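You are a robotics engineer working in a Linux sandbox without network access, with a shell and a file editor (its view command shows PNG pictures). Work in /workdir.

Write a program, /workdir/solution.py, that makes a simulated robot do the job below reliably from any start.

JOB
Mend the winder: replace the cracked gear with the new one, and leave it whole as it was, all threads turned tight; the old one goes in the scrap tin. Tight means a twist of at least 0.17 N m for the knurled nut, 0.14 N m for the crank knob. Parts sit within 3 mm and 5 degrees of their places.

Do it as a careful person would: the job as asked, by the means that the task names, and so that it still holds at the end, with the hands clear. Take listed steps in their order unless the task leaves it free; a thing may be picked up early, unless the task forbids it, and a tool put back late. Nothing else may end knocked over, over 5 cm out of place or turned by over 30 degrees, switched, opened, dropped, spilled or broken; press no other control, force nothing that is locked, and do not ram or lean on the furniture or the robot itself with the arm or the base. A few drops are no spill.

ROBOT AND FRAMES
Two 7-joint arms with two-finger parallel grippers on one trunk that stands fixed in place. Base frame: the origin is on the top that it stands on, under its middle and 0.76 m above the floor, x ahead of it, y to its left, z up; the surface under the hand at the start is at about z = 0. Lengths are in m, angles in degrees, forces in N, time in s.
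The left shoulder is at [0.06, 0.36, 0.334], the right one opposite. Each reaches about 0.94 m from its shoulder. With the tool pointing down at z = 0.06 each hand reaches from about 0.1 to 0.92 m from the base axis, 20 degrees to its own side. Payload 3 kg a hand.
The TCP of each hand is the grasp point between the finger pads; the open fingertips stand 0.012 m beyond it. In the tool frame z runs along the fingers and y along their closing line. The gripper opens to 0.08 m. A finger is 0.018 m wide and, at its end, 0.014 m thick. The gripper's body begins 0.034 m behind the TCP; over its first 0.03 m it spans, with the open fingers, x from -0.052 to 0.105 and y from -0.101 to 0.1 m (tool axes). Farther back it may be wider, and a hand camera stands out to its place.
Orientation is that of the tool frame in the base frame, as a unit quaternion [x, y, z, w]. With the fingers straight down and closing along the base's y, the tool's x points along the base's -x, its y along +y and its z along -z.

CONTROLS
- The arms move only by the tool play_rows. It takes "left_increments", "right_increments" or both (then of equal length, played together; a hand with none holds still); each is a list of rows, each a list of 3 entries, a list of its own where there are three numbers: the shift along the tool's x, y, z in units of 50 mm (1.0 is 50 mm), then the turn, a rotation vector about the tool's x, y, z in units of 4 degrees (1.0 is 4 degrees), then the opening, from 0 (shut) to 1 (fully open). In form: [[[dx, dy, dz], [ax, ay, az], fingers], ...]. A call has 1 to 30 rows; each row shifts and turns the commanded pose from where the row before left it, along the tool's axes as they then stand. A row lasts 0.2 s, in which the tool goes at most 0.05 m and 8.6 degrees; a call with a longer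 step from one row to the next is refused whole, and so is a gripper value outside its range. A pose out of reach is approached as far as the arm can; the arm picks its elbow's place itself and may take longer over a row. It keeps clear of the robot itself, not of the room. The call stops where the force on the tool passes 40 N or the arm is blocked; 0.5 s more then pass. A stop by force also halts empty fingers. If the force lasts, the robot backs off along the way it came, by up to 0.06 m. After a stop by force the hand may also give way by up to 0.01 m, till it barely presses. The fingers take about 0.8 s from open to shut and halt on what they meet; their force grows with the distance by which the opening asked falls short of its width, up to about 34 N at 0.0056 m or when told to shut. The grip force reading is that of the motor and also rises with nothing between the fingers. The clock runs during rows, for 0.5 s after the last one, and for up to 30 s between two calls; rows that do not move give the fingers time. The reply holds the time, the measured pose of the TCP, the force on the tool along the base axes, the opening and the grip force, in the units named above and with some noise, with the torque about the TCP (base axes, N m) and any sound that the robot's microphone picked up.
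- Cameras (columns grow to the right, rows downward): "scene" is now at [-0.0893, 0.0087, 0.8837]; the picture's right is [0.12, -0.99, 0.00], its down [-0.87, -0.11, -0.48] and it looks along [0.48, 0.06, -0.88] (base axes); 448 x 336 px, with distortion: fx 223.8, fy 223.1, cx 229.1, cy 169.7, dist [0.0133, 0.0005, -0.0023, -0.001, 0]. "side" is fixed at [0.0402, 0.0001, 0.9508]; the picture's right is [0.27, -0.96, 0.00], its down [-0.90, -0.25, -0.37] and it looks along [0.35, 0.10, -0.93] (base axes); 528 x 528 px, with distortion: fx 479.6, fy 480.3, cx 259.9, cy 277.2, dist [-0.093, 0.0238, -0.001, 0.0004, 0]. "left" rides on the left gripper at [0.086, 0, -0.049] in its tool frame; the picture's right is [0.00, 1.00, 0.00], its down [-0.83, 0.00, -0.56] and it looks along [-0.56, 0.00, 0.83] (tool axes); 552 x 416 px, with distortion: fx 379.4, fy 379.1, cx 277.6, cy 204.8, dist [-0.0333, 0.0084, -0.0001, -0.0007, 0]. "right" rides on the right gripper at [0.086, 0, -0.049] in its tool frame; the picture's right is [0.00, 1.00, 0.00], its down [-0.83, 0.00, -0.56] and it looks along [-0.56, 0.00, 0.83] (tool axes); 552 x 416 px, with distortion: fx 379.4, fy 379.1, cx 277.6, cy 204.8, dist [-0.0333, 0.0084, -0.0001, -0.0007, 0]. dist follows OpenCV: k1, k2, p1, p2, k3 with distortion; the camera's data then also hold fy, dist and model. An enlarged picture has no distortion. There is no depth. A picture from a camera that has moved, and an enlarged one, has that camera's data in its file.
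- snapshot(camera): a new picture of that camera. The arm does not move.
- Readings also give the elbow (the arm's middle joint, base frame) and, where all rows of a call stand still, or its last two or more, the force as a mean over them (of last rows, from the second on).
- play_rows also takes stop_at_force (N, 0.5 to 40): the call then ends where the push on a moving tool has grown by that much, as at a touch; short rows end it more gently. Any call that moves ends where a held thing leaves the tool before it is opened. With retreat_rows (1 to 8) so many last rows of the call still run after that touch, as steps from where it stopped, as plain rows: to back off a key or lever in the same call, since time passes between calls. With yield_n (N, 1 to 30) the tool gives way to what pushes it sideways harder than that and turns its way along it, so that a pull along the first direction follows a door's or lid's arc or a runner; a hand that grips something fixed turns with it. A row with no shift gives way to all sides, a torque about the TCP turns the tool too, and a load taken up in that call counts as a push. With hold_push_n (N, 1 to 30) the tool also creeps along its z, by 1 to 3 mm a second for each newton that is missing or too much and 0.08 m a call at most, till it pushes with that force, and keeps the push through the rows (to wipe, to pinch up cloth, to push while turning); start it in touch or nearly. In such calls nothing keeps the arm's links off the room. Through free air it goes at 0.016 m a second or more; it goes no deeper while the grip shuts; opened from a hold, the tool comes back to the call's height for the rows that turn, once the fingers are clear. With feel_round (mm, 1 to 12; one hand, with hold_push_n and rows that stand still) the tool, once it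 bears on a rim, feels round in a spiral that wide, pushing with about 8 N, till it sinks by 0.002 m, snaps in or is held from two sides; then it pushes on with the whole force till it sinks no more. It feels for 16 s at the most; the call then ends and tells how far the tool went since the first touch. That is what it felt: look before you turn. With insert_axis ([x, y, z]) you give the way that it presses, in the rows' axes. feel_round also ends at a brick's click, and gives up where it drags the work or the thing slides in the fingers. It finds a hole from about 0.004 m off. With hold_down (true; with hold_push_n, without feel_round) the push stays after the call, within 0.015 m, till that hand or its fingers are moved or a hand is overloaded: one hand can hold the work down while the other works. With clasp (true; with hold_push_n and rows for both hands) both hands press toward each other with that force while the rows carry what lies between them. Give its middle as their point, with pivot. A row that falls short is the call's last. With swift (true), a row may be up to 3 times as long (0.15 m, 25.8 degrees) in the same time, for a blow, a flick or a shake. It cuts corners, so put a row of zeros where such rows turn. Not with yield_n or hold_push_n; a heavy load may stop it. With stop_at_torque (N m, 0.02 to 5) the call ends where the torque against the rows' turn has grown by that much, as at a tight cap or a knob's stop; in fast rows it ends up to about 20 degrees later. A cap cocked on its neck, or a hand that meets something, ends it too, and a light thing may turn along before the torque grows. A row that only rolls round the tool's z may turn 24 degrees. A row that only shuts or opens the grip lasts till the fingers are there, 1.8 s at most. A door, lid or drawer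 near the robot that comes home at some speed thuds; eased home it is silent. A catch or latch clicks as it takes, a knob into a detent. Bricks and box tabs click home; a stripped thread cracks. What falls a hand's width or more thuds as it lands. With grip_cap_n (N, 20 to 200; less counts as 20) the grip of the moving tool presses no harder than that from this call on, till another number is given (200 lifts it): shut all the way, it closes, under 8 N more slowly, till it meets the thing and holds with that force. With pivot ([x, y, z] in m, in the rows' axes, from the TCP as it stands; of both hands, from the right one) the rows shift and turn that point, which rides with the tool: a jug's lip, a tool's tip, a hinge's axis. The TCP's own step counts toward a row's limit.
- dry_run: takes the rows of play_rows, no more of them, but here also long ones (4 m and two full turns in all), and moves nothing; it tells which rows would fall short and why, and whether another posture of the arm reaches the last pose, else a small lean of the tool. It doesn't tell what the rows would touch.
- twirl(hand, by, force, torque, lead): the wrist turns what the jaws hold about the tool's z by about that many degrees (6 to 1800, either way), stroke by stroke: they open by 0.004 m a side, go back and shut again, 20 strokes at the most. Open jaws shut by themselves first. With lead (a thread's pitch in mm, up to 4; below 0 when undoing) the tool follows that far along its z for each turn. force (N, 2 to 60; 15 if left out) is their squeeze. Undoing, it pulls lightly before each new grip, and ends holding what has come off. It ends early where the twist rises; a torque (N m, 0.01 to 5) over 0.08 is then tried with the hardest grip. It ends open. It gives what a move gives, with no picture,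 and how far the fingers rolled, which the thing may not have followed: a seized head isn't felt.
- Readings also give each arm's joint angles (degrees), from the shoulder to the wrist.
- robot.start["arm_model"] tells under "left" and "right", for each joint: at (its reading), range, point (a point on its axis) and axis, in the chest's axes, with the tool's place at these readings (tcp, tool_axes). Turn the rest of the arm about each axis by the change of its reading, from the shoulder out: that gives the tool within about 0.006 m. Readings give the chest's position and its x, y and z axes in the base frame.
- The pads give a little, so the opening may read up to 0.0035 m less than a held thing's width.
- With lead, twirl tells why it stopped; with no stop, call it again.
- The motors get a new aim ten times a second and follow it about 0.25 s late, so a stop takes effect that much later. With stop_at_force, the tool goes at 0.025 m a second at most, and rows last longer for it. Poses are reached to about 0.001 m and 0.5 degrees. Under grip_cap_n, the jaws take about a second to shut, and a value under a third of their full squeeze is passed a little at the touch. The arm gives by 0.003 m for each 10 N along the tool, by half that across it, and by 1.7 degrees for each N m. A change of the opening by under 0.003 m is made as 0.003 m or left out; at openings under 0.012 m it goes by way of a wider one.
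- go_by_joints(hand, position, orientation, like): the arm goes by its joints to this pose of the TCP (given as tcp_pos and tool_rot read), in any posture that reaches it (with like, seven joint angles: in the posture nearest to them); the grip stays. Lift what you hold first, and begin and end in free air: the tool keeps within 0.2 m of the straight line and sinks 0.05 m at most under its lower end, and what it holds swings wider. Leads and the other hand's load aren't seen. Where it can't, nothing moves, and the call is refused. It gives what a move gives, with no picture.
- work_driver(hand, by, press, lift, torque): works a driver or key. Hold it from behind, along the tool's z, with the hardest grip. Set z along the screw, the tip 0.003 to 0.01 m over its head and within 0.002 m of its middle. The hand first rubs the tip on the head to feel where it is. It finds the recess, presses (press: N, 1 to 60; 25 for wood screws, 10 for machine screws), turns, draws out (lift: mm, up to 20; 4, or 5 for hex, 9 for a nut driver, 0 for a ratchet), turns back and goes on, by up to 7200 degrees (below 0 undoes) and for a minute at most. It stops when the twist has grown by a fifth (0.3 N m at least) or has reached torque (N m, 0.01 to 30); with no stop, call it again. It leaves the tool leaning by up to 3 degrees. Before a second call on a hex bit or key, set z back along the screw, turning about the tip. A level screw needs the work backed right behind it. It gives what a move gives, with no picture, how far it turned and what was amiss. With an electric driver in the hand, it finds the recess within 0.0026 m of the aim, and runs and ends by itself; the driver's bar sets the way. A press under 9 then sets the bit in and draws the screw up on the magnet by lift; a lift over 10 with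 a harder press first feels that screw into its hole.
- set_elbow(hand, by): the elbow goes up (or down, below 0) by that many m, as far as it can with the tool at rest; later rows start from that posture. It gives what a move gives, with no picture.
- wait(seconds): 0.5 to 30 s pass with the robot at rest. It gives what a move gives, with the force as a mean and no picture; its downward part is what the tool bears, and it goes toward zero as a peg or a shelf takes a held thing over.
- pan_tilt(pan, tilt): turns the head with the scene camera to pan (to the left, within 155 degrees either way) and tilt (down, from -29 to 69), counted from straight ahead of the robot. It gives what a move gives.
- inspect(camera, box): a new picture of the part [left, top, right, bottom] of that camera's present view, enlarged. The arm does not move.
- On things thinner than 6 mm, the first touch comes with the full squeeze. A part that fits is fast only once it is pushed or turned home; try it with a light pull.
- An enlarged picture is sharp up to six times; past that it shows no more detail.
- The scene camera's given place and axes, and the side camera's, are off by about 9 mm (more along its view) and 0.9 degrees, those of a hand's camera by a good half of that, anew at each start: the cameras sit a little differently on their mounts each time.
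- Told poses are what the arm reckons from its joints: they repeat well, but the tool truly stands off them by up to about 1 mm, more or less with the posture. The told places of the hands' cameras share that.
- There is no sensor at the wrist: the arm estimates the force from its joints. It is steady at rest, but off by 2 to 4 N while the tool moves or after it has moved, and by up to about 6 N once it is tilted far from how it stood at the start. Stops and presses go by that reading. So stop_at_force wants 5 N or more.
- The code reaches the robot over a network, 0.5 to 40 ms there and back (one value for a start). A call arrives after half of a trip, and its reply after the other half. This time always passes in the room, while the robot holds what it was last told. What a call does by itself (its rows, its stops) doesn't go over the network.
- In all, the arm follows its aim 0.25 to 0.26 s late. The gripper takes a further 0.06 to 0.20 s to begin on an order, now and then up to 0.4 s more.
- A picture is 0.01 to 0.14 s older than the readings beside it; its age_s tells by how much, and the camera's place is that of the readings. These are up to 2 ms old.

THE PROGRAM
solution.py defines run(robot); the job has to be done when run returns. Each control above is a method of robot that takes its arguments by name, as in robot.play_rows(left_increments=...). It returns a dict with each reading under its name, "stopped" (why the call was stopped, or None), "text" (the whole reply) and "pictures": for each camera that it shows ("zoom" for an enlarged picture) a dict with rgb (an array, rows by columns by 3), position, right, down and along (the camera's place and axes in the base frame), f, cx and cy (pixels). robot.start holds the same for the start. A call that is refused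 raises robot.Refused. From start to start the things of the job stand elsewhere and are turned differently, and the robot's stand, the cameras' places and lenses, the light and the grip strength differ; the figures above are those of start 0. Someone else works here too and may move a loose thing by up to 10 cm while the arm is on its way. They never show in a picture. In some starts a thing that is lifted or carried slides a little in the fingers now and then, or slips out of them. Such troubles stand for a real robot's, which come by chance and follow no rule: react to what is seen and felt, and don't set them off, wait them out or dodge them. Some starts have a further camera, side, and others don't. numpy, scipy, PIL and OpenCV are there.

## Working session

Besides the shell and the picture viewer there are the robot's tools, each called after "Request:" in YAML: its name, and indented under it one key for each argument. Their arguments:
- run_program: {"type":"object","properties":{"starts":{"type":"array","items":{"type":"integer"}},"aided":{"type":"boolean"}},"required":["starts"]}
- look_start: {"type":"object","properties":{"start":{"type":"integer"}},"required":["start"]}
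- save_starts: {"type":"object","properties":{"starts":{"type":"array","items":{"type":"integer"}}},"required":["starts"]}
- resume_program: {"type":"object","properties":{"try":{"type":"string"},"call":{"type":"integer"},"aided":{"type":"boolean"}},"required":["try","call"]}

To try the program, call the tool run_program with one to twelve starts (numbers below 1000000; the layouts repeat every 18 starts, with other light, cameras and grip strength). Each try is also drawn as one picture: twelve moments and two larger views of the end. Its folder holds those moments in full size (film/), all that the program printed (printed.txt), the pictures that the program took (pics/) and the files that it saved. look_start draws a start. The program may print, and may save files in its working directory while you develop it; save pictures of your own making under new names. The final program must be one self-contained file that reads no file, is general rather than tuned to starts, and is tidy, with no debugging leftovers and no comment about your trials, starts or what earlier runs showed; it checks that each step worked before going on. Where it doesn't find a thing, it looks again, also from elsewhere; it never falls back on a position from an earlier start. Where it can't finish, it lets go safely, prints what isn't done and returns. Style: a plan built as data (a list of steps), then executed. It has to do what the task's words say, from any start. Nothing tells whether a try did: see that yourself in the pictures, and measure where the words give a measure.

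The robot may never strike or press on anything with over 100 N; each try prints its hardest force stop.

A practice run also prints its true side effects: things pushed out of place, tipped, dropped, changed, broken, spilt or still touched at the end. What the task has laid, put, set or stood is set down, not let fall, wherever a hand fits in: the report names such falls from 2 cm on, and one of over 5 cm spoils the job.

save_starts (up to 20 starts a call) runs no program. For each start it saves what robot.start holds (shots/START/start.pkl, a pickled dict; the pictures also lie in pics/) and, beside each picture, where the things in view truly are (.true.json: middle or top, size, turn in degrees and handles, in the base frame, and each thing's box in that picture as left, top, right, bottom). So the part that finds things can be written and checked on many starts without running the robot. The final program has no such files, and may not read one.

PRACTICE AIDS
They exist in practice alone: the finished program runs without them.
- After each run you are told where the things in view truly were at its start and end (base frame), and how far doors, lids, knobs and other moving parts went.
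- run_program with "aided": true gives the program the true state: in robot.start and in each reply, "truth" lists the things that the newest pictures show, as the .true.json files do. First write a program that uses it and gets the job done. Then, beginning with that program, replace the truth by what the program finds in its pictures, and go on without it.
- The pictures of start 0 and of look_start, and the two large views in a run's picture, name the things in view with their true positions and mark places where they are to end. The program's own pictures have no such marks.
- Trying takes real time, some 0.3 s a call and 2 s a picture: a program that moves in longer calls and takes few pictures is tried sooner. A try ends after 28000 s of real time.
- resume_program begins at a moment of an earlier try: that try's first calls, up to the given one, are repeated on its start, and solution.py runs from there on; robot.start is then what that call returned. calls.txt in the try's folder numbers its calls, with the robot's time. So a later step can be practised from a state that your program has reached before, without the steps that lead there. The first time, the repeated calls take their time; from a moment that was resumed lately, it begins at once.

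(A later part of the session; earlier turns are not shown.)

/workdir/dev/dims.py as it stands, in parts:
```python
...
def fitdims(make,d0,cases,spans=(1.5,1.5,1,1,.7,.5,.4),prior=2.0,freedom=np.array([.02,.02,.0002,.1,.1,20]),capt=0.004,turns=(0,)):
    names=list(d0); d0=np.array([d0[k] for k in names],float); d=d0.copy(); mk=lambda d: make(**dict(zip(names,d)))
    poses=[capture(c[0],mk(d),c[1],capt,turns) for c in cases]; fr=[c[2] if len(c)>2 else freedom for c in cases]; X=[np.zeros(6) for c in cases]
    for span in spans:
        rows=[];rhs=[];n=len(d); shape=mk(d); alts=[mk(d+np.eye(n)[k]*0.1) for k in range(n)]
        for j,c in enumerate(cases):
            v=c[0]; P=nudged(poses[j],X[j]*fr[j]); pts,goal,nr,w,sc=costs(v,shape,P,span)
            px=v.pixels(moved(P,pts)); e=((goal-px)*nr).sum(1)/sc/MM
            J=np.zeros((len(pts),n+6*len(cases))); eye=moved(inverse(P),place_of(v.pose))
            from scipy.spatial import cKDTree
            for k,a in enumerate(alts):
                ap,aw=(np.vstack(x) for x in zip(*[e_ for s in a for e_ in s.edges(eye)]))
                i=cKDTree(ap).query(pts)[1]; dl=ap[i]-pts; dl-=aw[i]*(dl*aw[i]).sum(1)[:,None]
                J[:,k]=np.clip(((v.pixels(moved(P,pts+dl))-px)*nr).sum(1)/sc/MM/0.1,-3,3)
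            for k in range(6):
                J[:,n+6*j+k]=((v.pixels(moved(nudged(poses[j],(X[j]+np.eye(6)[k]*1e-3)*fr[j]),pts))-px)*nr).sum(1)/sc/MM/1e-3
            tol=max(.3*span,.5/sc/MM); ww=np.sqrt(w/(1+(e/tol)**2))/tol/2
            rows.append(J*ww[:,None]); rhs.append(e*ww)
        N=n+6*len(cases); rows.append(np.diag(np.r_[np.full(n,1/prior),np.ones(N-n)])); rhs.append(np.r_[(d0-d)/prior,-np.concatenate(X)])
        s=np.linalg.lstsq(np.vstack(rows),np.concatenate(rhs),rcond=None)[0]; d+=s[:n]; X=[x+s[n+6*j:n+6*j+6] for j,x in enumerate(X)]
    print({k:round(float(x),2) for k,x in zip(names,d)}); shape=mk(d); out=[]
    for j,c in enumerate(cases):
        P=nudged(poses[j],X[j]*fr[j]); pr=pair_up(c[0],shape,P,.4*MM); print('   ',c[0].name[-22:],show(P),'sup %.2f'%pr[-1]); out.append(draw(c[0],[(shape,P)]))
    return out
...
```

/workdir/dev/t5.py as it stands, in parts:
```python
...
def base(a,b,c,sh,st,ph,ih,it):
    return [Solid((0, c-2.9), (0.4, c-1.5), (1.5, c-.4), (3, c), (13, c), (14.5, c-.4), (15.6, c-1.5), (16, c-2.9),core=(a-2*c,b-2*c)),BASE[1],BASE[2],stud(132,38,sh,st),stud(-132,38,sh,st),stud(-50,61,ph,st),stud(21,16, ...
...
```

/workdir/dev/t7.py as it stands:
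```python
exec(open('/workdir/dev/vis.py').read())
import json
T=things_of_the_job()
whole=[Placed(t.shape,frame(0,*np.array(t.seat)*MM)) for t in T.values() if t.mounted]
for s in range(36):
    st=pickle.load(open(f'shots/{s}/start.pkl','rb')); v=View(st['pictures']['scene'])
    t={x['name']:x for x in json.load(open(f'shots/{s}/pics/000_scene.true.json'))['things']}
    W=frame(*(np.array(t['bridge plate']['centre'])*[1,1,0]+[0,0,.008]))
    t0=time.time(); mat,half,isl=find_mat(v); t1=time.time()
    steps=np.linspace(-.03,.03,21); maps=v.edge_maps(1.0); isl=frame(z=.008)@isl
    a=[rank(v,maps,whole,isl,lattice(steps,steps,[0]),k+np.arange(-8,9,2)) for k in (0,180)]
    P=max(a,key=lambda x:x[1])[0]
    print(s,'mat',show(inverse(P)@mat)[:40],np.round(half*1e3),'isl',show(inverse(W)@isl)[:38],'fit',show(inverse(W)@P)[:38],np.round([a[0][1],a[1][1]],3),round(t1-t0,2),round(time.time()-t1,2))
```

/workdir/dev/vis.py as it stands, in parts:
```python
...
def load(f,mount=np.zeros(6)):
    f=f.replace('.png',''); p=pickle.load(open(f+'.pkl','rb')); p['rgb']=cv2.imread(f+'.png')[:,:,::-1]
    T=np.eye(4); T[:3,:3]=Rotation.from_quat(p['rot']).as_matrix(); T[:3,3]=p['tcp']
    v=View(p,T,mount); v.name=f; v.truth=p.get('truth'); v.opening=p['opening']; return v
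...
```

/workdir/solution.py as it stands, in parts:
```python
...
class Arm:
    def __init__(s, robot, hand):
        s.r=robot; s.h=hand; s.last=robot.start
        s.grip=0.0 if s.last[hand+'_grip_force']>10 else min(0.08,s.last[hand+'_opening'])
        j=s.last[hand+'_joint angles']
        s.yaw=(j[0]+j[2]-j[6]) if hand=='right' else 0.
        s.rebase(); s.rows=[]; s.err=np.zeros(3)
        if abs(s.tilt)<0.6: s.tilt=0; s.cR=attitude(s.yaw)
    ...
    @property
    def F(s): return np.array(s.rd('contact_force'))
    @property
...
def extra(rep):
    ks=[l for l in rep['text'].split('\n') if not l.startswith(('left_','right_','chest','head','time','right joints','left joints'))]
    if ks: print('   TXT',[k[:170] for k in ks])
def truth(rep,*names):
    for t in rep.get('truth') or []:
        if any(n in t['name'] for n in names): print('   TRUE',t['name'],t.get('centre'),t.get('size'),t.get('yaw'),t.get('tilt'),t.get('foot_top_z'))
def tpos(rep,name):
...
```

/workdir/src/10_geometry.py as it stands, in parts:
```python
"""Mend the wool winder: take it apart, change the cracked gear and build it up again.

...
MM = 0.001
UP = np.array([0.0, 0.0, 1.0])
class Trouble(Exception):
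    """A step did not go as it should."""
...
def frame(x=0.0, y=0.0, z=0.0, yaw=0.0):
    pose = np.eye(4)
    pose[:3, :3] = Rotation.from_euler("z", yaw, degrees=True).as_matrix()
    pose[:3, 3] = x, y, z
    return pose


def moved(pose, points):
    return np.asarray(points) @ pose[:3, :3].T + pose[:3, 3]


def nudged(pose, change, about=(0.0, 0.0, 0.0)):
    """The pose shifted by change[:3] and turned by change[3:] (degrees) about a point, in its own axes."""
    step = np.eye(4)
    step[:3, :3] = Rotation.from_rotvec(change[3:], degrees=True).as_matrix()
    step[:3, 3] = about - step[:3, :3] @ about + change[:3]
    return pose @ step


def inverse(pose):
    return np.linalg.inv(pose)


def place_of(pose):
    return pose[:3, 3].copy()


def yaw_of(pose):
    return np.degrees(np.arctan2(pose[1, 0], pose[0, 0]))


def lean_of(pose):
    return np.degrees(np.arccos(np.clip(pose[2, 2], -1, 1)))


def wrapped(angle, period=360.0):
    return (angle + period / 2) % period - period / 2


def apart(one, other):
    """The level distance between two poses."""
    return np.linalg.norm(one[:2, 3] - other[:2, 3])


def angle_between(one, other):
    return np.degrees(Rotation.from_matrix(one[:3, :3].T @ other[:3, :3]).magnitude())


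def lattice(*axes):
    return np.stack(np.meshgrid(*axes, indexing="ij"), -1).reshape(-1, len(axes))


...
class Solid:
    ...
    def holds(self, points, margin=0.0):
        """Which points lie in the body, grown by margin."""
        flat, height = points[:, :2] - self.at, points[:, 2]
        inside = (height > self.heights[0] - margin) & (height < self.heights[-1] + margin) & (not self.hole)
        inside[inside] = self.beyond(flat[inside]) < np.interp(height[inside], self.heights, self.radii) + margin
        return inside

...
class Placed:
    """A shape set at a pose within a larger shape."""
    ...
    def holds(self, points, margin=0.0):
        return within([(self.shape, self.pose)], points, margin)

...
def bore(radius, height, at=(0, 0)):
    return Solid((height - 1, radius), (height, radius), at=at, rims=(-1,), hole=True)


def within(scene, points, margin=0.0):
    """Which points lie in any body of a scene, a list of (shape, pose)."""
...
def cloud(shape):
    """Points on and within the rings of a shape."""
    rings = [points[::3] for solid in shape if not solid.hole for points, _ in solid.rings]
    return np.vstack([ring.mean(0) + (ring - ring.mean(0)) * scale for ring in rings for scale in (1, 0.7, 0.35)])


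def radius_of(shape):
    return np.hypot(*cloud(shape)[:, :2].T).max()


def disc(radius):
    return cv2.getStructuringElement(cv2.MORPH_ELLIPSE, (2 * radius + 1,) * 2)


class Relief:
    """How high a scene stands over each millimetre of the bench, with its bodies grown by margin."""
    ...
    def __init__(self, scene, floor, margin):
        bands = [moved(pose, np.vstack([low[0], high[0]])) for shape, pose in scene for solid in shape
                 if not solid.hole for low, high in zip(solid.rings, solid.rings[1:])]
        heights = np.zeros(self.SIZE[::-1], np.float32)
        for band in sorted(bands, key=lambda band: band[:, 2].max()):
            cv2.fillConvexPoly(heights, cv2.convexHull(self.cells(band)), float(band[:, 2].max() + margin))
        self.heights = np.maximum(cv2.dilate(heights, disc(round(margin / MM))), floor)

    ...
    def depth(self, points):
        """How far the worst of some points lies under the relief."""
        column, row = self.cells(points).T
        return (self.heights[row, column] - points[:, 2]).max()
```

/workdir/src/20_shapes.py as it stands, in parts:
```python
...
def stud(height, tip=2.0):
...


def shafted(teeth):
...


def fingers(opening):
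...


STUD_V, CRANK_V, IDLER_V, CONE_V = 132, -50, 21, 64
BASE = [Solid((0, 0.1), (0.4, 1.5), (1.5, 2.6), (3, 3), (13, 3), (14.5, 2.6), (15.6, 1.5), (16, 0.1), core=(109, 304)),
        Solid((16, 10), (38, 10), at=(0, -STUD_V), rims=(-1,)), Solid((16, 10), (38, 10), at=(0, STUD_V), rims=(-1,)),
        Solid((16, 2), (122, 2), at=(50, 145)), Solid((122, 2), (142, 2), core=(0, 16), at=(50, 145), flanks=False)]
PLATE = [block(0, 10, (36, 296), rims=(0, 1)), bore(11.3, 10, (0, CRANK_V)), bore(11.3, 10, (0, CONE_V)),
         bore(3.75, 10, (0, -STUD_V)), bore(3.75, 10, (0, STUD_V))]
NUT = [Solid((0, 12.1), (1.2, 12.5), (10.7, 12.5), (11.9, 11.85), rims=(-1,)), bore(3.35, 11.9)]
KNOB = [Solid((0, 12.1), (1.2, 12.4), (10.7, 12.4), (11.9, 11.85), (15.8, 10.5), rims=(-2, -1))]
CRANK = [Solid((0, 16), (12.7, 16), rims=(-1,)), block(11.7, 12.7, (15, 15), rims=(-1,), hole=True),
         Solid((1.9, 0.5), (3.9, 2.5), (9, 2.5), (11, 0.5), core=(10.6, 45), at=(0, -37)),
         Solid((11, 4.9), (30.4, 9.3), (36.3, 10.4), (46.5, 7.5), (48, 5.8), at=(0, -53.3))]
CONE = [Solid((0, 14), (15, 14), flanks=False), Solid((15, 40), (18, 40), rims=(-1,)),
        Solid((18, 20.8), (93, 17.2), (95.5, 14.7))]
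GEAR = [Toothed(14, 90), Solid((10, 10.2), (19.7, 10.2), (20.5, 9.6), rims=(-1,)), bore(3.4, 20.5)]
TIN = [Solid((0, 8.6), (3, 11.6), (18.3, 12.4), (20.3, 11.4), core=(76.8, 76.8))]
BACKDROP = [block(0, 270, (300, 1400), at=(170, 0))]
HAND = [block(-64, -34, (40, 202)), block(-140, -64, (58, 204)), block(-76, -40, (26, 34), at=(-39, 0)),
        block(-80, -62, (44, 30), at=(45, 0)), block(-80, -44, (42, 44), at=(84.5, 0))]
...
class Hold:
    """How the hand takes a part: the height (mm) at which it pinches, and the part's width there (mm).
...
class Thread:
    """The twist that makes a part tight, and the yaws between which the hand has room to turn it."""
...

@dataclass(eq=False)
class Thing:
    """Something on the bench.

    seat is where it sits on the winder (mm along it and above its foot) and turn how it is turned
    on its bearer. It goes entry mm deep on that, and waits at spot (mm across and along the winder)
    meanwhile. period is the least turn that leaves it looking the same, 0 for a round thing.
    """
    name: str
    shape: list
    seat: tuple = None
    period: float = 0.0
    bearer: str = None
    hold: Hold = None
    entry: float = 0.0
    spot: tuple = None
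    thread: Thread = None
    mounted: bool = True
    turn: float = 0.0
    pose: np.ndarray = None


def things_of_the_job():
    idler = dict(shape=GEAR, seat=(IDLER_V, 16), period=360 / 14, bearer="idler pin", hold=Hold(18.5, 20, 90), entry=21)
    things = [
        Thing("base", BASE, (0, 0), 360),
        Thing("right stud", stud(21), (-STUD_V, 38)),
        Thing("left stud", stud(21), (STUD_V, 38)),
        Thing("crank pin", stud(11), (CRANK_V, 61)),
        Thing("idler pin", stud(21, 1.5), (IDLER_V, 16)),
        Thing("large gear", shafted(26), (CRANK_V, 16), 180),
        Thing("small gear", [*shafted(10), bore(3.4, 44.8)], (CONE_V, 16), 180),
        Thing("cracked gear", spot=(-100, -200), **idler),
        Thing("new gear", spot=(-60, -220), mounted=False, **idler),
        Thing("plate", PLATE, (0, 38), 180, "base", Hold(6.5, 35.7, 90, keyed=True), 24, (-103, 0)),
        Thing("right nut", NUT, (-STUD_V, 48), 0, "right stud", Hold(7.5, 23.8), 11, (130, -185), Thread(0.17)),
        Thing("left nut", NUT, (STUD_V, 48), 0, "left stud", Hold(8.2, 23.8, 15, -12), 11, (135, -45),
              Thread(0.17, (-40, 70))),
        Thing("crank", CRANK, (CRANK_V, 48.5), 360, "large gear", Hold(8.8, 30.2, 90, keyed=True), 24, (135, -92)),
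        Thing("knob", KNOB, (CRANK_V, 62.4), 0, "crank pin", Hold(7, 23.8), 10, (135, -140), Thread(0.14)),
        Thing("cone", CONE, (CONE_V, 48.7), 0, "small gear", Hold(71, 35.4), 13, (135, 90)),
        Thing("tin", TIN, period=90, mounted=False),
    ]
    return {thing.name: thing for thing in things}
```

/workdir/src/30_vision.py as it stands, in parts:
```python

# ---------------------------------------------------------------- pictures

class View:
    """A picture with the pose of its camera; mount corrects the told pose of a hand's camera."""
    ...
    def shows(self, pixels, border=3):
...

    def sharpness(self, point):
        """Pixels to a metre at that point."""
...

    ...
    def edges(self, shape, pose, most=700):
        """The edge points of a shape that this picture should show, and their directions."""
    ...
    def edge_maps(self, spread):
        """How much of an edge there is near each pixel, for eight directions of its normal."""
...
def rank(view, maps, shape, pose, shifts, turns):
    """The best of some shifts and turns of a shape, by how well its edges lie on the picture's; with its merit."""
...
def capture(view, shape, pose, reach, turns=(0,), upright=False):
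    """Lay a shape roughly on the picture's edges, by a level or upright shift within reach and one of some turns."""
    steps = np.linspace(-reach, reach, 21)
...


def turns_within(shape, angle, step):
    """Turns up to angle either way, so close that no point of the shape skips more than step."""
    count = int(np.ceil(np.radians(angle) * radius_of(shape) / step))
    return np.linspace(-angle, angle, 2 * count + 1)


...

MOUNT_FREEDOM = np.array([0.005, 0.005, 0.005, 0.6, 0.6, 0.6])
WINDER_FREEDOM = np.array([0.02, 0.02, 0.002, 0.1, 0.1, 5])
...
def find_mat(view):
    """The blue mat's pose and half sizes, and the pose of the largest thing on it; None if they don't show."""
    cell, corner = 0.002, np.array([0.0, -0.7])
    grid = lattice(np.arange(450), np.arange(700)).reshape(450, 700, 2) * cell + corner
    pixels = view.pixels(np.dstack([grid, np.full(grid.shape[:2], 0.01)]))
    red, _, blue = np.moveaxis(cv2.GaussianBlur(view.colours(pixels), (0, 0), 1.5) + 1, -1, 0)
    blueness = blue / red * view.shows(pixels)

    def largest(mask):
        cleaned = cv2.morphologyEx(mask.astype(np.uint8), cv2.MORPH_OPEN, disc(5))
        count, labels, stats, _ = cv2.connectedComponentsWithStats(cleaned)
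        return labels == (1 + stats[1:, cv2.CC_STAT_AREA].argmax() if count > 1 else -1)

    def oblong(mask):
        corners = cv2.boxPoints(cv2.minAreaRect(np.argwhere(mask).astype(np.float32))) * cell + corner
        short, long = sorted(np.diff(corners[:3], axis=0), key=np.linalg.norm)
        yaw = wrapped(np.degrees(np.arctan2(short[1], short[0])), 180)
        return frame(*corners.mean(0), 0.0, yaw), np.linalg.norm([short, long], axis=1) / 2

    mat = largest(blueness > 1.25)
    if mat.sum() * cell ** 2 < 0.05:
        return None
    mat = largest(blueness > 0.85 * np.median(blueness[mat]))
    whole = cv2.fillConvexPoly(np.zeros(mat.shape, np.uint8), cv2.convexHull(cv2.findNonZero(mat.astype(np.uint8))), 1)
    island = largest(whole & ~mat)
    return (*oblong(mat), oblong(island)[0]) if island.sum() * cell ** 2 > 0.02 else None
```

```bash
cd /workdir; python3 - <<'E'
g=open('src/30_vision.py').read()
old=g[g.index('    mat = largest(blueness > 1.25)'):]
new='''    def filled(mask):
        outlines = cv2.findContours(mask.astype(np.uint8), cv2.RETR_EXTERNAL, cv2.CHAIN_APPROX_SIMPLE)[0]
        return cv2.fillPoly(np.zeros(mask.shape, np.uint8), outlines, 1) > 0

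    def merit(mask):
        area = filled(mask).sum() * cell ** 2
        return area * (area / np.prod(2 * oblong(mask)[1])) ** 6 if mask.any() else 0.0

    mat = max((largest(blueness > level) for level in np.arange(1.15, 2.0, 0.07)), key=merit)
    if merit(mat) < 0.05:
        return None
    island = largest(filled(mat) & ~mat)
    return (*oblong(mat), oblong(island)[0]) if island.sum() * cell ** 2 > 0.02 else None
'''
g=g.replace(old,new)
open('src/30_vision.py','w').write(g)
E
python3 dev/t7.py | cut -c1-170 | sed -n '1,36p' | awk '{print}' | cut -c1-64,104-170
```

```text
0 mat xyz [15. -3. -8.] yaw 0.00 lean 0.00 [159. 349.] isl xyz [ [-13.  -8.   0.] yaw 0.00 lean 0.0 [0.474 0.358] 0.1 0.74
1 mat xyz [17. -3. -8.] yaw 0.00 lean 0.00 [161. 352.] isl xyz [ [15.  1.  0.] yaw 0.00 lean 0.00 [0.434 0.329] 0.09 0.74
2 mat xyz [15.2   2.04 -8.  ] yaw 0.68 lean 0. [159. 348.] isl x xyz [-1.  9.  0.] yaw 0.00 lean 0.00 [0.477 0.392] 0.09 0.74
3 mat xyz [20.34  1.68 -8.  ] yaw -1.45 lean 0 [160. 351.] isl x xyz [22.  1.  0.] yaw 2.00 lean 0.00 [0.447 0.35 ] 0.08 0.74
4 mat xyz [20.28 -7.   -8.  ] yaw -0.43 lean 0 [161. 350.] isl xit xyz [  8.68 -20.77   0.  ] yaw 0.90 le [0.405 0.313] 0.07 0.74
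5 mat xyz [15.06 -2.08 -8.  ] yaw 2.48 lean 0. [157. 348.] isl xit xyz [ 15.04 -11.27   0.  ] yaw -2.48 l [0.453 0.365] 0.08 0.75
6 mat xyz [22.06 -1.23 -8.  ] yaw 2.00 lean 0. [157. 347.] isl x xyz [-0. -3.  0.] yaw -2.00 lean 0.00 [0.458 0.363] 0.08 0.74
7 mat xyz [18. -1. -8.] yaw 0.00 lean 0.00 [158. 347.] isl xyz [ [-3. -6.  0.] yaw 0.00 lean 0.00 [0.427 0.33 ] 0.09 0.74
8 mat xyz [18.  4. -8.] yaw 0.00 lean 0.00 [161. 353.] isl xyz [ [ 6. 11.  0.] yaw 0.00 lean 0.00 [0.406 0.322] 0.08 0.75
9 mat xyz [17.29 -3.27 -8.  ] yaw -1.44 lean 0 [161. 354.] isl xit xyz [ 6.   -6.73  0.  ] yaw 2.57 lean  [0.448 0.378] 0.08 0.75
10 mat xyz [19.06  2.05 -8.  ] yaw 0.19 lean 0. [158. 353.] isl fit xyz [ 0.12 16.5   0.  ] yaw -1.06 lean [0.396 0.326] 0.08 0.76
11 mat xyz [18.28 -0.72 -8.  ] yaw 0.35 lean 0. [159. 354.] isl t xyz [-1. -3.  0.] yaw 0.00 lean 0.00 [0.424 0.341] 0.07 0.75
12 mat xyz [17.01 -0.65 -8.  ] yaw 2.55 lean 0. [164. 359.] isl t xyz [3. 2. 0.] yaw -2.00 lean 0.00 [0.45  0.343] 0.1 0.75
13 mat xyz [18.66  0.01 -8.  ] yaw 0.47 lean 0. [163. 357.] isl t xyz [-6. -6.  0.] yaw 0.00 lean 0.00 [0.472 0.366] 0.09 0.76
14 mat xyz [18.65  4.56 -8.  ] yaw 2.52 lean 0. [162. 355.] isl fit xyz [12.26 16.61  0.  ] yaw -2.90 lean [0.458 0.355] 0.09 0.75
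15 mat xyz [16.81 -1.58 -8.  ] yaw 1.60 lean 0. [160. 352.] isl t xyz [-10.  18.   0.] yaw 0.00 lean 0.0 [0.482 0.372] 0.09 0.75
16 mat xyz [15.39 -0.79 -8.  ] yaw 0.23 lean 0. [159. 350.] isl t xyz [6. 3. 0.] yaw 0.00 lean 0.00 [0.486 0.385] 0.08 0.75
17 mat xyz [12.23  0.38 -8.  ] yaw -0.10 lean 0 [157. 348.] isl fit xyz [-5.45  9.41  0.  ] yaw -0.77 lean [0.411 0.319] 0.09 0.75
18 mat xyz [16.96 -0.89 -8.  ] yaw -1.05 lean 0 [159. 349.] isl fit xyz [-2.97  5.58  0.  ] yaw 1.05 lean  [0.438 0.36 ] 0.08 0.75
19 mat xyz [18.95  1.73 -8.  ] yaw 2.07 lean 0. [164. 358.] isl fit xyz [17.19  7.23  0.  ] yaw -2.90 lean [0.453 0.359] 0.08 0.74
20 mat xyz [17.03  3.11 -8.  ] yaw 0.40 lean 0. [160. 348.] isl t xyz [8. 0. 0.] yaw 0.00 lean 0.00 [0.416 0.332] 0.09 0.76
21 mat xyz [18.3  1.1 -8. ] yaw 0.19 lean 0.00 [161. 355.] isl xit xyz [ 9.56 15.98  0.  ] yaw 0.87 lean  [0.432 0.329] 0.09 0.74
22 mat xyz [24.27 -3.41 -8.  ] yaw 4.35 lean 0. [154. 339.] isl t xyz [-12. -12.   0.] yaw -4.00 lean 0. [0.431 0.361] 0.08 0.74
23 mat xyz [14.64  1.7  -8.  ] yaw -1.06 lean 0 [157. 350.] isl t xyz [-1.  5.  0.] yaw 2.00 lean 0.00 [0.442 0.342] 0.08 0.75
24 mat xyz [16.11 -1.81 -8.  ] yaw -1.47 lean 0 [158. 348.] isl t xyz [-4. -8.  0.] yaw 2.00 lean 0.00 [0.469 0.375] 0.08 0.74
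25 mat xyz [15.99 -0.56 -8.  ] yaw -2.00 lean 0 [158. 348.] isl t xyz [-5.  2.  0.] yaw 2.00 lean 0.00 [0.452 0.367] 0.09 0.73
26 mat xyz [17.14  0.36 -8.  ] yaw 1.52 lean 0. [156. 348.] isl fit xyz [-4.14  2.1   0.  ] yaw -1.52 lean [0.408 0.314] 0.08 0.75
27 mat xyz [17.95 -4.11 -8.  ] yaw -1.43 lean 0 [163. 355.] isl t xyz [16. 14.  0.] yaw 2.00 lean 0.00 [0.462 0.369] 0.08 0.74
28 mat xyz [16.  2. -8.] yaw 0.00 lean 0.00 [163. 351.] isl xyz z [28.  1.  0.] yaw 0.00 lean 0.00 [0.45  0.359] 0.09 0.74
29 mat xyz [15.58 -0.02 -8.  ] yaw -1.24 lean 0 [157. 349.] isl fit xyz [-7.58 -5.31  0.  ] yaw 1.24 lean  [0.444 0.348] 0.09 0.73
30 mat xyz [19. -3. -8.] yaw 0.00 lean 0.00 [159. 351.] isl xyz xyz [ 17. -12.   0.] yaw 0.00 lean 0.0 [0.466 0.353] 0.07 0.74
31 mat xyz [22.87  3.68 -8.  ] yaw 0.71 lean 0. [162. 356.] isl fit xyz [12.08 12.6   0.  ] yaw -0.71 lean [0.468 0.373] 0.07 0.75
32 mat xyz [17.  0. -8.] yaw 0.00 lean 0.00 [159. 353.] isl xyz z [-3. -1.  0.] yaw 0.00 lean 0.00 [0.44  0.333] 0.07 0.73
33 mat xyz [17.87 -1.19 -8.  ] yaw 0.85 lean 0. [159. 349.] isl t xyz [10. -8.  0.] yaw 0.00 lean 0.00 [0.43  0.332] 0.08 0.74
34 mat xyz [18.08  3.71 -8.  ] yaw 2.15 lean 0. [160. 349.] isl fit xyz [ 8.87 10.73  0.  ] yaw -2.62 lean [0.45  0.369] 0.09 0.75
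35 mat xyz [18.65  1.71 -8.  ] yaw 2.20 lean 0. [159. 355.] isl fit xyz [ 0.98 -0.52  0.  ] yaw -2.55 lean [0.457 0.355] 0.08 0.75
```

```bash
cd /workdir; python3 - <<'E'
g=open('src/10_geometry.py').read()
g=g.replace('''def disc(radius):''','''def is_round(shape):
    return not any(isinstance(solid, Toothed) or solid.half.any() or solid.at.any() for solid in shape)


def bands(scene):
    """The corner points of convex slices that together make up a scene."""
    return [moved(pose, np.vstack([low[0], high[0]])) for shape, pose in scene for solid in shape
            if not solid.hole for low, high in zip(solid.rings, solid.rings[1:])]


def disc(radius):''')
g=g.replace('''        bands = [moved(pose, np.vstack([low[0], high[0]])) for shape, pose in scene for solid in shape
                 if not solid.hole for low, high in zip(solid.rings, solid.rings[1:])]
        heights = np.zeros(self.SIZE[::-1], np.float32)
        for band in sorted(bands, key''','''        heights = np.zeros(self.SIZE[::-1], np.float32)
        for band in sorted(bands(scene), key''')
g=g.replace('''def angle_between(one, other):
    return np.degrees(Rotation.from_matrix(one[:3, :3].T @ other[:3, :3]).magnitude())
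''','''def change_between(one, other):
    """The shift and the turn that nudge one pose onto another."""
    step = inverse(one) @ other
    return step[:3, 3], Rotation.from_matrix(step[:3, :3]).as_rotvec(degrees=True)
''')
open('src/10_geometry.py','w').write(g)
g=open('src/20_shapes.py').read()
old=g[g.index('@dataclass(eq=False)'):]
new='''@dataclass(eq=False)
class Thing:
    """Something on the bench.

    seat is where it sits on the winder (mm along it and above its foot), and turn how it is turned on
    its bearer; it fits there again after each period. It goes entry mm deep on the bearer, and waits
    meanwhile at spot (mm across and along the winder, and the hand's yaw).
    """
    name: str
    shape: list
    seat: tuple = None
    period: float = 360.0
    bearer: str = None
    hold: Hold = None
    entry: float = 0.0
    spot: tuple = None
    thread: Thread = None
    mounted: bool = True
    turn: float = 0.0
    pose: np.ndarray = None


def things_of_the_job():
    def gear(name, **more):
        return Thing(name, GEAR, (IDLER_V, 16), 360 / 14, "idler pin", Hold(18.5, 20, 90), 21, (-60, -220, 90), **more)

    things = [
        Thing("base", BASE, (0, 0)),
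        Thing("right stud", stud(21), (-STUD_V, 38)),
        Thing("left stud", stud(21), (STUD_V, 38)),
        Thing("crank pin", stud(11), (CRANK_V, 61)),
        Thing("idler pin", stud(21, 1.5), (IDLER_V, 16)),
        Thing("large gear", shafted(26), (CRANK_V, 16)),
        Thing("small gear", [*shafted(10), bore(3.4, 44.8)], (CONE_V, 16)),
        gear("cracked gear"),
        gear("new gear", mounted=False),
        Thing("plate", PLATE, (0, 38), 360, "base", Hold(6.5, 35.7, 90, keyed=True), 24, (-103, 0, 90)),
        Thing("right nut", NUT, (-STUD_V, 48), 1, "right stud", Hold(7.5, 23.8), 11, (130, -185, 0), Thread(0.17)),
        Thing("left nut", NUT, (STUD_V, 48), 1, "left stud", Hold(8.2, 23.8, 15, -12), 11, (130, -45, 0),
              Thread(0.17, (-40, 70))),
        Thing("crank", CRANK, (CRANK_V, 48.5), 360, "large gear", Hold(8.8, 30.2, 90, keyed=True), 24, (130, -92, 0)),
        Thing("knob", KNOB, (CRANK_V, 62.4), 1, "crank pin", Hold(7, 23.8), 10, (130, -140, 0), Thread(0.14)),
        Thing("cone", CONE, (CONE_V, 48.7), 90, "small gear", Hold(71, 35.4), 13, (130, 90, 0)),
        Thing("tin", TIN, period=90, mounted=False),
    ]
    return {thing.name: thing for thing in things}
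'''
g=g.replace(old,new)
open('src/20_shapes.py','w').write(g)
g=open('src/30_vision.py').read()
g=g.replace('''MOUNT_FREEDOM =''','''def freedom_of(shape, level=0.02, upright=0.0003, lean=0.05):
    return np.array([level, level, upright, lean, lean, 0.01 if is_round(shape) else 20])


def scan(view, thing, area, known):
    """The likeliest poses of a thing within an area (a pose and half sizes), away from the known scene."""
    middle, half = area
    step = np.clip(radius_of(thing.shape) / 9, 0.0015, 0.007)
    taken = np.zeros(view.rgb.shape[:2], np.uint8)
    for band in bands(known):
        cv2.fillConvexPoly(taken, cv2.convexHull(np.rint(view.pixels(band)).astype(np.int32)), 1)
    maps = view.edge_maps(max(0.6 * step * view.sharpness(place_of(middle)), 1.0)) * (1 - cv2.dilate(taken, disc(3)))
    steps = np.linspace(-10, 10, 21) * step
    tiles = moved(middle, lattice(*[np.arange(-size + 10 * step, size + 10 * step, 20 * step) for size in half], [0]))
    turns = turns_within(thing.shape, thing.period / 2, step)
    found = [rank(view, maps, thing.shape, frame(*tile), lattice(steps, steps, [0]), turns)
             for tile in tiles if view.shows(view.pixels(tile), -60)]
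    turns = turns_within(thing.shape, turns[-1] / len(turns) * 2, 1.5 * MM)
    fits = [refine([view], thing.shape, capture(view, thing.shape, pose, 2 * step, turns), freedom_of(thing.shape))
            for pose, _ in sorted(found, key=lambda each: -each[1])[:5]]
    return sorted(fits, key=lambda each: -each[1])


MOUNT_FREEDOM =''')
g=g.replace('''    count = int(np.ceil(np.radians(angle) * radius_of(shape) / step))
''','''    count = 0 if is_round(shape) else int(np.ceil(np.radians(angle) * radius_of(shape) / step))
''').replace("return np.linspace(-angle, angle, 2 * count + 1)","return np.arange(-count, count + 1) * angle / max(count, 1)")
open('src/30_vision.py','w').write(g)
E
cat > src/40_arm.py <<'E'


# ---------------------------------------------------------------- the arm

PINCH = 0.007                                 # parts are pinched this far beyond the TCP
BRISK, GENTLE, CREEP = 0.024, 0.005, 0.002    # m a row
SWING, SPIN = 7.5, 23.0                       # degrees a row
YAWS = -40, 240                               # what the wrist allows
FULL_GRIP, LIGHT_GRIP = 200, 20


def tool_at(stance):
    """The tool's pose at a stance: the pinch point, the yaw, and the tilt about the closing line."""
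    return nudged(frame(*stance[:4]), np.r_[0, 0, 0, 0, 180 + stance[4], 0]) @ frame(z=-PINCH)


def wrist_yaw(yaw):
    return np.mean(YAWS) + wrapped(yaw - np.mean(YAWS))


def stance_of(tool):
    yaw = wrist_yaw(np.degrees(np.arctan2(-tool[0, 1], tool[1, 1])))
    along = moved(frame(yaw=-yaw), tool[:3, 2])
    return np.r_[moved(tool, (0, 0, PINCH)), yaw, np.degrees(np.arctan2(-along[0], -along[2]))]


def raised(stance, height):
    return stance + [0, 0, height, 0, 0]


def at_height(stance, height):
    return np.r_[stance[:2], height, stance[3:]]


def at_yaw(stance, yaw):
    return np.r_[stance[:3], yaw, stance[4]]


def between(start, end, pace, turn):
    """Stances from start, which is left out, to end, no more than pace and turn apart."""
    change = end - start
    count = np.ceil(max(np.linalg.norm(change[:3]) / pace, np.linalg.norm(change[3:]) / turn, 1))
    return np.linspace(start, end, int(count) + 1)[1:]


class Arm:
    """One arm. Moves are queued as rows, from the pose that it is aimed at, and then played."""

    def __init__(self, robot, hand):
        self.robot, self.hand, self.reply = robot, hand, robot.start
        self.rows, self.opening = [], 0.08
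        self.aim = self.tool
        self.stance = stance_of(self.aim)

    def reading(self, name):
        return np.array(self.reply[f"{self.hand}_{name}"])

    @property
    def tool(self):
        pose = frame(*self.reading("tcp_pos"))
        pose[:3, :3] = Rotation.from_quat(self.reading("tool_rot")).as_matrix()
        return pose

    @property
    def height(self):
        return stance_of(self.tool)[2]

    def row(self, start, end):
        shift, turn = change_between(start, end)
        return [(shift / 0.05).tolist(), (turn / 4).tolist(), float(self.opening / 0.08)]

    def move(self, stance, pace=BRISK, turn=SWING):
        for aim in map(tool_at, between(self.stance, stance, pace, turn)):
            self.rows.append(self.row(self.aim, aim))
            self.aim = aim
        self.stance = stance
        return self

    def rest(self, count=1):
        self.rows += [[[0, 0, 0], [0, 0, 0], float(self.opening / 0.08)]] * count
        return self

    def grip(self, opening):
        self.opening = min(opening, 0.08)
        return self.rest()

    def play(self, free=True, **options):
        """Play the queued rows and tell whether a touch ended them. In free air, errors mend the aim."""
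        rows, self.rows = self.rows, []
        if any(np.linalg.norm(turn) * 4 > 8.5 for _, turn, _ in rows):
            options["swift"] = True
        for first in range(0, len(rows), 30):
            self.reply = self.robot.play_rows(**{f"{self.hand}_increments": rows[first:first + 30]}, **options)
            shift, turn = change_between(self.aim, self.tool)
            if self.reply["stopped"]:
                break
        if self.reply["stopped"] or np.linalg.norm(shift) > 0.006 or np.linalg.norm(turn) > 2:
            self.aim = self.tool
            self.stance = stance_of(self.aim)
            if self.reply["stopped"] and "stop_at_force" in options:
                return True
            raise Trouble(self.reply["stopped"] or "the arm fell short")
        if free:
            self.aim = nudged(self.aim, 0.35 * np.r_[shift, turn])
        return False

    def reaches(self, *stances):
        legs = zip([self.stance, *stances], stances)
        path = [self.aim] + [tool_at(each) for start, end in legs for each in between(start, end, 1.0, 60)]
        rows = [self.row(start, end) for start, end in zip(path, path[1:])]
        return "every row is in reach" in self.robot.dry_run(**{f"{self.hand}_increments": rows})["text"]
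E
cat > src/50_bench.py <<'E'


# ---------------------------------------------------------------- what is known of the bench

MAT_THICKNESS = 0.008


class Bench:
    """The things of the job with their poses as last seen, and the mat that they stand on."""

    def __init__(self):
        self.things = things_of_the_job()
        self.base = self.things["base"]
        self.mat = self.mat_half = None

    @property
    def floor(self):
        return self.base.pose[2, 3]

    def mounted(self):
        return [thing for thing in self.things.values() if thing.mounted]

    def scene(self, *without):
        return [(thing.shape, thing.pose) for thing in self.things.values()
                if thing.pose is not None and thing not in without]

    def relief(self, margin, floor=0.0, without=()):
        """The relief of all known things, and of what stands behind the mat."""
        backdrop = BACKDROP, self.mat @ frame(x=self.mat_half[0])
        return Relief([*self.scene(*without), backdrop], self.floor + floor, margin)

    def assembly(self, origin, things=None):
        """The winder as one shape, in the frame of origin."""
        return [Placed(thing.shape, inverse(origin) @ thing.pose) for thing in things or self.mounted()]

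    def set_winder(self, pose):
        for thing in self.mounted():
            thing.pose = pose @ frame(0, *np.array(thing.seat) * MM)

    def shift_winder(self, change):
        for thing in self.mounted():
            thing.pose = change @ thing.pose

    def seat_of(self, part):
        bearer = self.things[part.bearer]
        return bearer.pose @ frame(0, *(np.array(part.seat) - bearer.seat) * MM, part.turn)

    def on_mat(self, points, border=0.0):
        return (np.abs(moved(inverse(self.mat), points)[..., :2]) < self.mat_half - border).all()
E
cat > src/60_hand.py <<'E'


# ---------------------------------------------------------------- seeing and handling

HOVER = 0.06        # the hand looks at a part from this far above its grasp
SLACK = 0.012       # and comes at it this much wider than the part
BORNE_OUT = 0.55    # the share of a shape's edges that has to show for the thing to count as seen


class Hand:
    """The right hand with its camera, and the part that it holds."""

    def __init__(self, robot, bench):
        self.robot, self.bench, self.arm = robot, bench, Arm(robot, "right")
        self.camera = View(robot.start["pictures"]["right"], self.arm.tool)
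        self.mount = np.zeros(6)
        self.held = self.in_hand = self.as_seen = None

    # seeing

    def photograph(self, points=None, margin=0.0):
        """A picture of all that the camera sees, or enlarged on some points and a margin round them."""
        tool, size = self.arm.tool, np.array(self.camera.rgb.shape[1::-1])
        middle, half = size / 2, size / 2
        if points is not None:
            camera = tool @ inverse(self.camera.tool) @ self.camera.mounted(self.mount)
            corners = (points[::5, None] + lattice([-margin, margin], [-margin, margin], [0])).reshape(-1, 3)
            pixels = np.clip(self.camera.pixels(corners, camera), 0, size)
            half = size * np.clip((np.ptp(pixels, axis=0) / size).max(), 1 / 6, 1) / 2
            middle = np.clip((pixels.min(0) + pixels.max(0)) / 2, half, size - half)
        box = [int(each) for each in np.r_[middle - half, middle + half]]
        picture = self.robot.inspect(camera="right", box=box)["pictures"]["zoom"]
        return View(picture, tool, self.mount, [(fingers(self.arm.reading("opening") + MM), tool)])

    def examine(self, thing, reach=0.006):
        """Measure a thing's pose afresh, and the winder's if it sits on that; tells whether it is there."""
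        bench = self.bench
        view = self.photograph(moved(thing.pose, cloud(thing.shape)), max(0.012, 0.03 - radius_of(thing.shape)))
        own = view.clutter
        if thing.mounted:
            view.clutter, whole = own + bench.scene(*bench.mounted()), bench.assembly(thing.pose)
            pose, support = refine([view], whole, capture(view, whole, thing.pose, reach),
                                   np.array([0.02, 0.02, 0.0001, 0.02, 0.02, 0.5]))
            if support < BORNE_OUT * 0.8:
                return False
            bench.shift_winder(pose @ inverse(thing.pose))
            reach = 0.002
        view.clutter = own + bench.scene(thing)
        if thing.mounted and thing.thread:
            pose = capture(view, thing.shape, bench.seat_of(thing) @ frame(z=0.005), 0.006, upright=True)
            pose, support = refine([view], thing.shape, pose, freedom_of(thing.shape, 0.00003, 0.01))
        else:
            turns = turns_within(thing.shape, min(thing.period / 2, 0.3 / radius_of(thing.shape)), 1.5 * MM)
            pose = capture(view, thing.shape, thing.pose, reach, turns)
            pose, support = refine([view], thing.shape, pose, freedom_of(thing.shape, lean=0.05 if thing.mounted else 0.3))
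        if support >= BORNE_OUT:
            thing.pose = frame(*place_of(pose), yaw_of(pose))
        return support >= BORNE_OUT

    def look_closely(self, thing):
        """Examine a loose thing from the first place above it that the arm reaches."""
        top = moved(thing.pose, cloud(thing.shape))[:, 2].max()
        for yaw, tilt in ((0, 0), (90, 0), (50, 15), (90, 20), (130, 15), (180, 0), (0, 20)):
            stance = np.r_[thing.pose[:2, 3], top + HOVER, yaw, tilt]
            if self.arm.reaches(*self.route(stance)):
                self.travel(stance)
                return self.examine(thing, 0.012)
        return False

    def search(self, thing):
        """Look all over the mat and round it for a loose thing."""
        bench = self.bench
        last = -bench.mat_half[1] if thing.pose is None else moved(inverse(bench.mat), place_of(thing.pose))[1]
        area = bench.mat @ frame(x=-0.05), bench.mat_half + [0.05, 0.1]
        thing.pose = None
        for yaw, ahead in ((90, 0.05), (0, 0.0), (180, 0.0)):
            for along in sorted(np.linspace(-0.7, 0.7, 4) * bench.mat_half[1], key=lambda each: abs(each - last)):
                stance = np.r_[moved(bench.mat, (0.02, along - ahead, 0.23)), yaw + yaw_of(bench.mat), 20]
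                if not self.arm.reaches(*self.route(stance)):
                    continue
                self.travel(stance, 0.08)
                for pose, support in scan(self.photograph(), thing, area, bench.scene())[:2]:
                    thing.pose = pose
                    if support > BORNE_OUT * 0.8 and self.look_closely(thing):
                        return
                    thing.pose = None
        raise Trouble(f"the {thing.name} is nowhere to be seen")

    # moving

    def body(self, opening):
        """Points on the hand and on what it holds, in the tool's frame."""
        points = cloud(HAND + fingers(opening))
        return np.vstack([points, moved(self.in_hand, cloud(self.held.shape))]) if self.held else points

    def route(self, goal):
        """The corners of the lowest clear way to a stance, or to as near above it as is safe."""
        relief, start = self.bench.relief(0.012, 0.03, [self.held]), self.arm.stance
        body = self.body(self.held.hold.width * MM if self.held else 0.08)

        def level(corners):
            path = [each for one, other in zip(corners, corners[1:])
                    for each in between(at_height(one, 0), at_height(other, 0), 0.01, 6)]
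            return max(relief.depth(moved(tool_at(each), body)) for each in [at_height(start, 0), *path])

        ways = [start, goal], [start, np.r_[start[:3], goal[3:]], goal], [start, np.r_[goal[:3], start[3:]], goal]
        height, corners = min(((level(way), way) for way in ways), key=lambda each: each[0] + 0.005 * len(each[1]))
        return [at_height(corner, max(corner[2], height)) for corner in corners]

    def travel(self, goal, opening=None):
        first, *others = self.route(goal)
        self.arm.move(first)
        self.arm.opening = opening or self.arm.opening
        for corner in others:
            self.arm.move(corner)
        self.arm.rest().play()

    def descend(self, stance, slow, force, beyond=0.0):
        """Go straight down to a stance or beyond, creeping from slow above it; tells how far above a touch came."""
        arm = self.arm
        arm.move(at_height(stance, arm.stance[2]))
        arm.move(at_height(stance, min(arm.stance[2], stance[2] + slow)), GENTLE).move(raised(stance, -beyond), CREEP)
        arm.play(stop_at_force=force)
        return arm.height - stance[2]

    # taking

    def stance_round(self, part):
        """The stance in which to take a part: the best one that is clear of other things and in reach."""
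        hold, point = part.hold, moved(part.pose, (0, 0, part.hold.height * MM))
        if part.mounted:
            return np.r_[point, hold.yaw + yaw_of(part.pose if hold.keyed else self.bench.base.pose), hold.tilt]
        first = hold.yaw + yaw_of(part.pose) if hold.keyed else part.spot[2] + yaw_of(self.bench.base.pose)
        turns = (0, 180) if hold.keyed else (0, -30, 30, -60, 60, -90, 90, -120, 120, -150, 150, 180)
        relief, body = self.bench.relief(0.003, without=[part]), self.body(hold.width * MM + SLACK)
        for tilt in (hold.tilt, hold.tilt + 12, hold.tilt + 20):
            for yaw in wrist_yaw(first + np.array(turns)):
                stance = np.r_[point, yaw, tilt]
                if (YAWS[0] <= yaw <= YAWS[1] and relief.depth(moved(tool_at(stance), body)) < 0
                        and self.arm.reaches(*self.route(raised(stance, HOVER)), stance)):
                    return stance
        raise Trouble(f"the hand cannot get at the {part.name}")

    def approach(self, part):
        """Look at a part and bring the open fingers round it."""
        for _ in range(3):
            if part.pose is None:
                self.search(part)
            stance = self.stance_round(part)
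            self.travel(raised(stance, HOVER), part.hold.width * MM + SLACK)
            if self.examine(part):
                nearer = self.stance_round(part)
                if np.abs(nearer - stance)[3:].max() < 5:
                    break
            elif part.mounted:
                raise Trouble(f"the {part.name} is not to be seen on the winder")
            else:
                self.search(part)
        else:
            raise Trouble(f"the {part.name} does not stay where it was seen")
        if self.descend(nearer, 0.004, 8) > 0.0015:
            raise Trouble(f"the fingers met something on their way to the {part.name}")
        return nearer

    def pinches(self, part):
        return abs(self.arm.reading("opening") - part.hold.width * MM) < 0.002

    def gauge(self, part, guess):
        """The pose of a part between the fingers, in the tool's frame."""
        pose = self.arm.tool @ guess
        view = self.photograph(moved(pose, cloud(part.shape)), 0.006)
        pose, support = refine([view], part.shape, capture(view, part.shape, pose, 0.006),
                               freedom_of(part.shape, upright=0.003, lean=3), (2, 1.5, 1, 0.6, 0.4))
        return inverse(view.tool) @ pose, support

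    def take_hold(self, part):
        """Note how a part sits in the shut fingers."""
        if not self.pinches(part):
            raise Trouble(f"the fingers did not shut on the {part.name}")
        in_hand = inverse(self.arm.tool) @ part.pose
        in_hand[1, 3] = 0
        self.as_seen = self.gauge(part, in_hand)[0]
        self.held, self.in_hand = part, in_hand @ frame(yaw=yaw_of(inverse(in_hand) @ self.as_seen))

    def slide(self):
        """Look how the held part sits by now; returns how far (m) and by what angle it has slid."""
        part = self.held
        if not self.pinches(part):
            raise Trouble(f"the {part.name} has slipped")
        seen, support = self.gauge(part, self.as_seen)
        shift, turn = map(np.linalg.norm, change_between(self.as_seen, seen))
        if shift > 0.0008 or turn > 1.5:
            self.in_hand, self.as_seen = self.in_hand @ inverse(self.as_seen) @ seen, seen
        return shift, turn

    def lift(self, part):
        """Draw the held part straight up, clear of what it sat on."""
        clear = raised(self.arm.stance, part.entry * MM + 0.003 if part.mounted else 0.01)
        if self.arm.move(clear, GENTLE).play(stop_at_force=15):
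            raise Trouble(f"the {part.name} did not come up freely")
        part.mounted = False

    def pick(self, part):
        self.approach(part)
        self.arm.grip(0).play(free=False, grip_cap_n=FULL_GRIP)
        self.take_hold(part)

    # putting down

    def stance_for(self, goal):
        return stance_of(goal @ inverse(self.in_hand))

    def facing(self, goal, yaw, period):
        """The goal, turned by whole periods so that the hand's yaw comes nearest to the one given."""
        return goal @ frame(yaw=period * round(wrapped(yaw - self.stance_for(goal)[3]) / period))

    def lower(self, goal, slow, play=0.0015):
        """Let the held part down on a goal until it bears; tells how far above that is."""
        for force in (6, 9):
            gap = self.descend(self.stance_for(goal), slow, force, 0.004)
            if not self.pinches(self.held):
                raise Trouble(f"the {self.held.name} has slipped")
            if gap < play:
                break
            self.arm.move(raised(self.arm.stance, 0.002)).play()
        return gap

    def let_go(self, pose):
        part, self.held = self.held, None
        part.pose = pose
        self.arm.grip(part.hold.width * MM + SLACK).move(raised(self.arm.stance, HOVER)).rest().play()

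    def free_spot(self, part):
        """The pose on the mat, nearest to the part's spot, that has room for it and for the hand."""
        bench, (across, along, yaw) = self.bench, part.spot
        relief, body = bench.relief(0.004, -0.002, [part]), self.body(part.hold.width * MM + SLACK)
        shifts = lattice(np.arange(-30, 31), np.arange(-60, 61)) * 0.008
        for shift in shifts[np.argsort(np.linalg.norm(shifts, axis=1), kind="stable")]:
            goal = bench.base.pose @ frame(*shift + np.array([across, along]) * MM)
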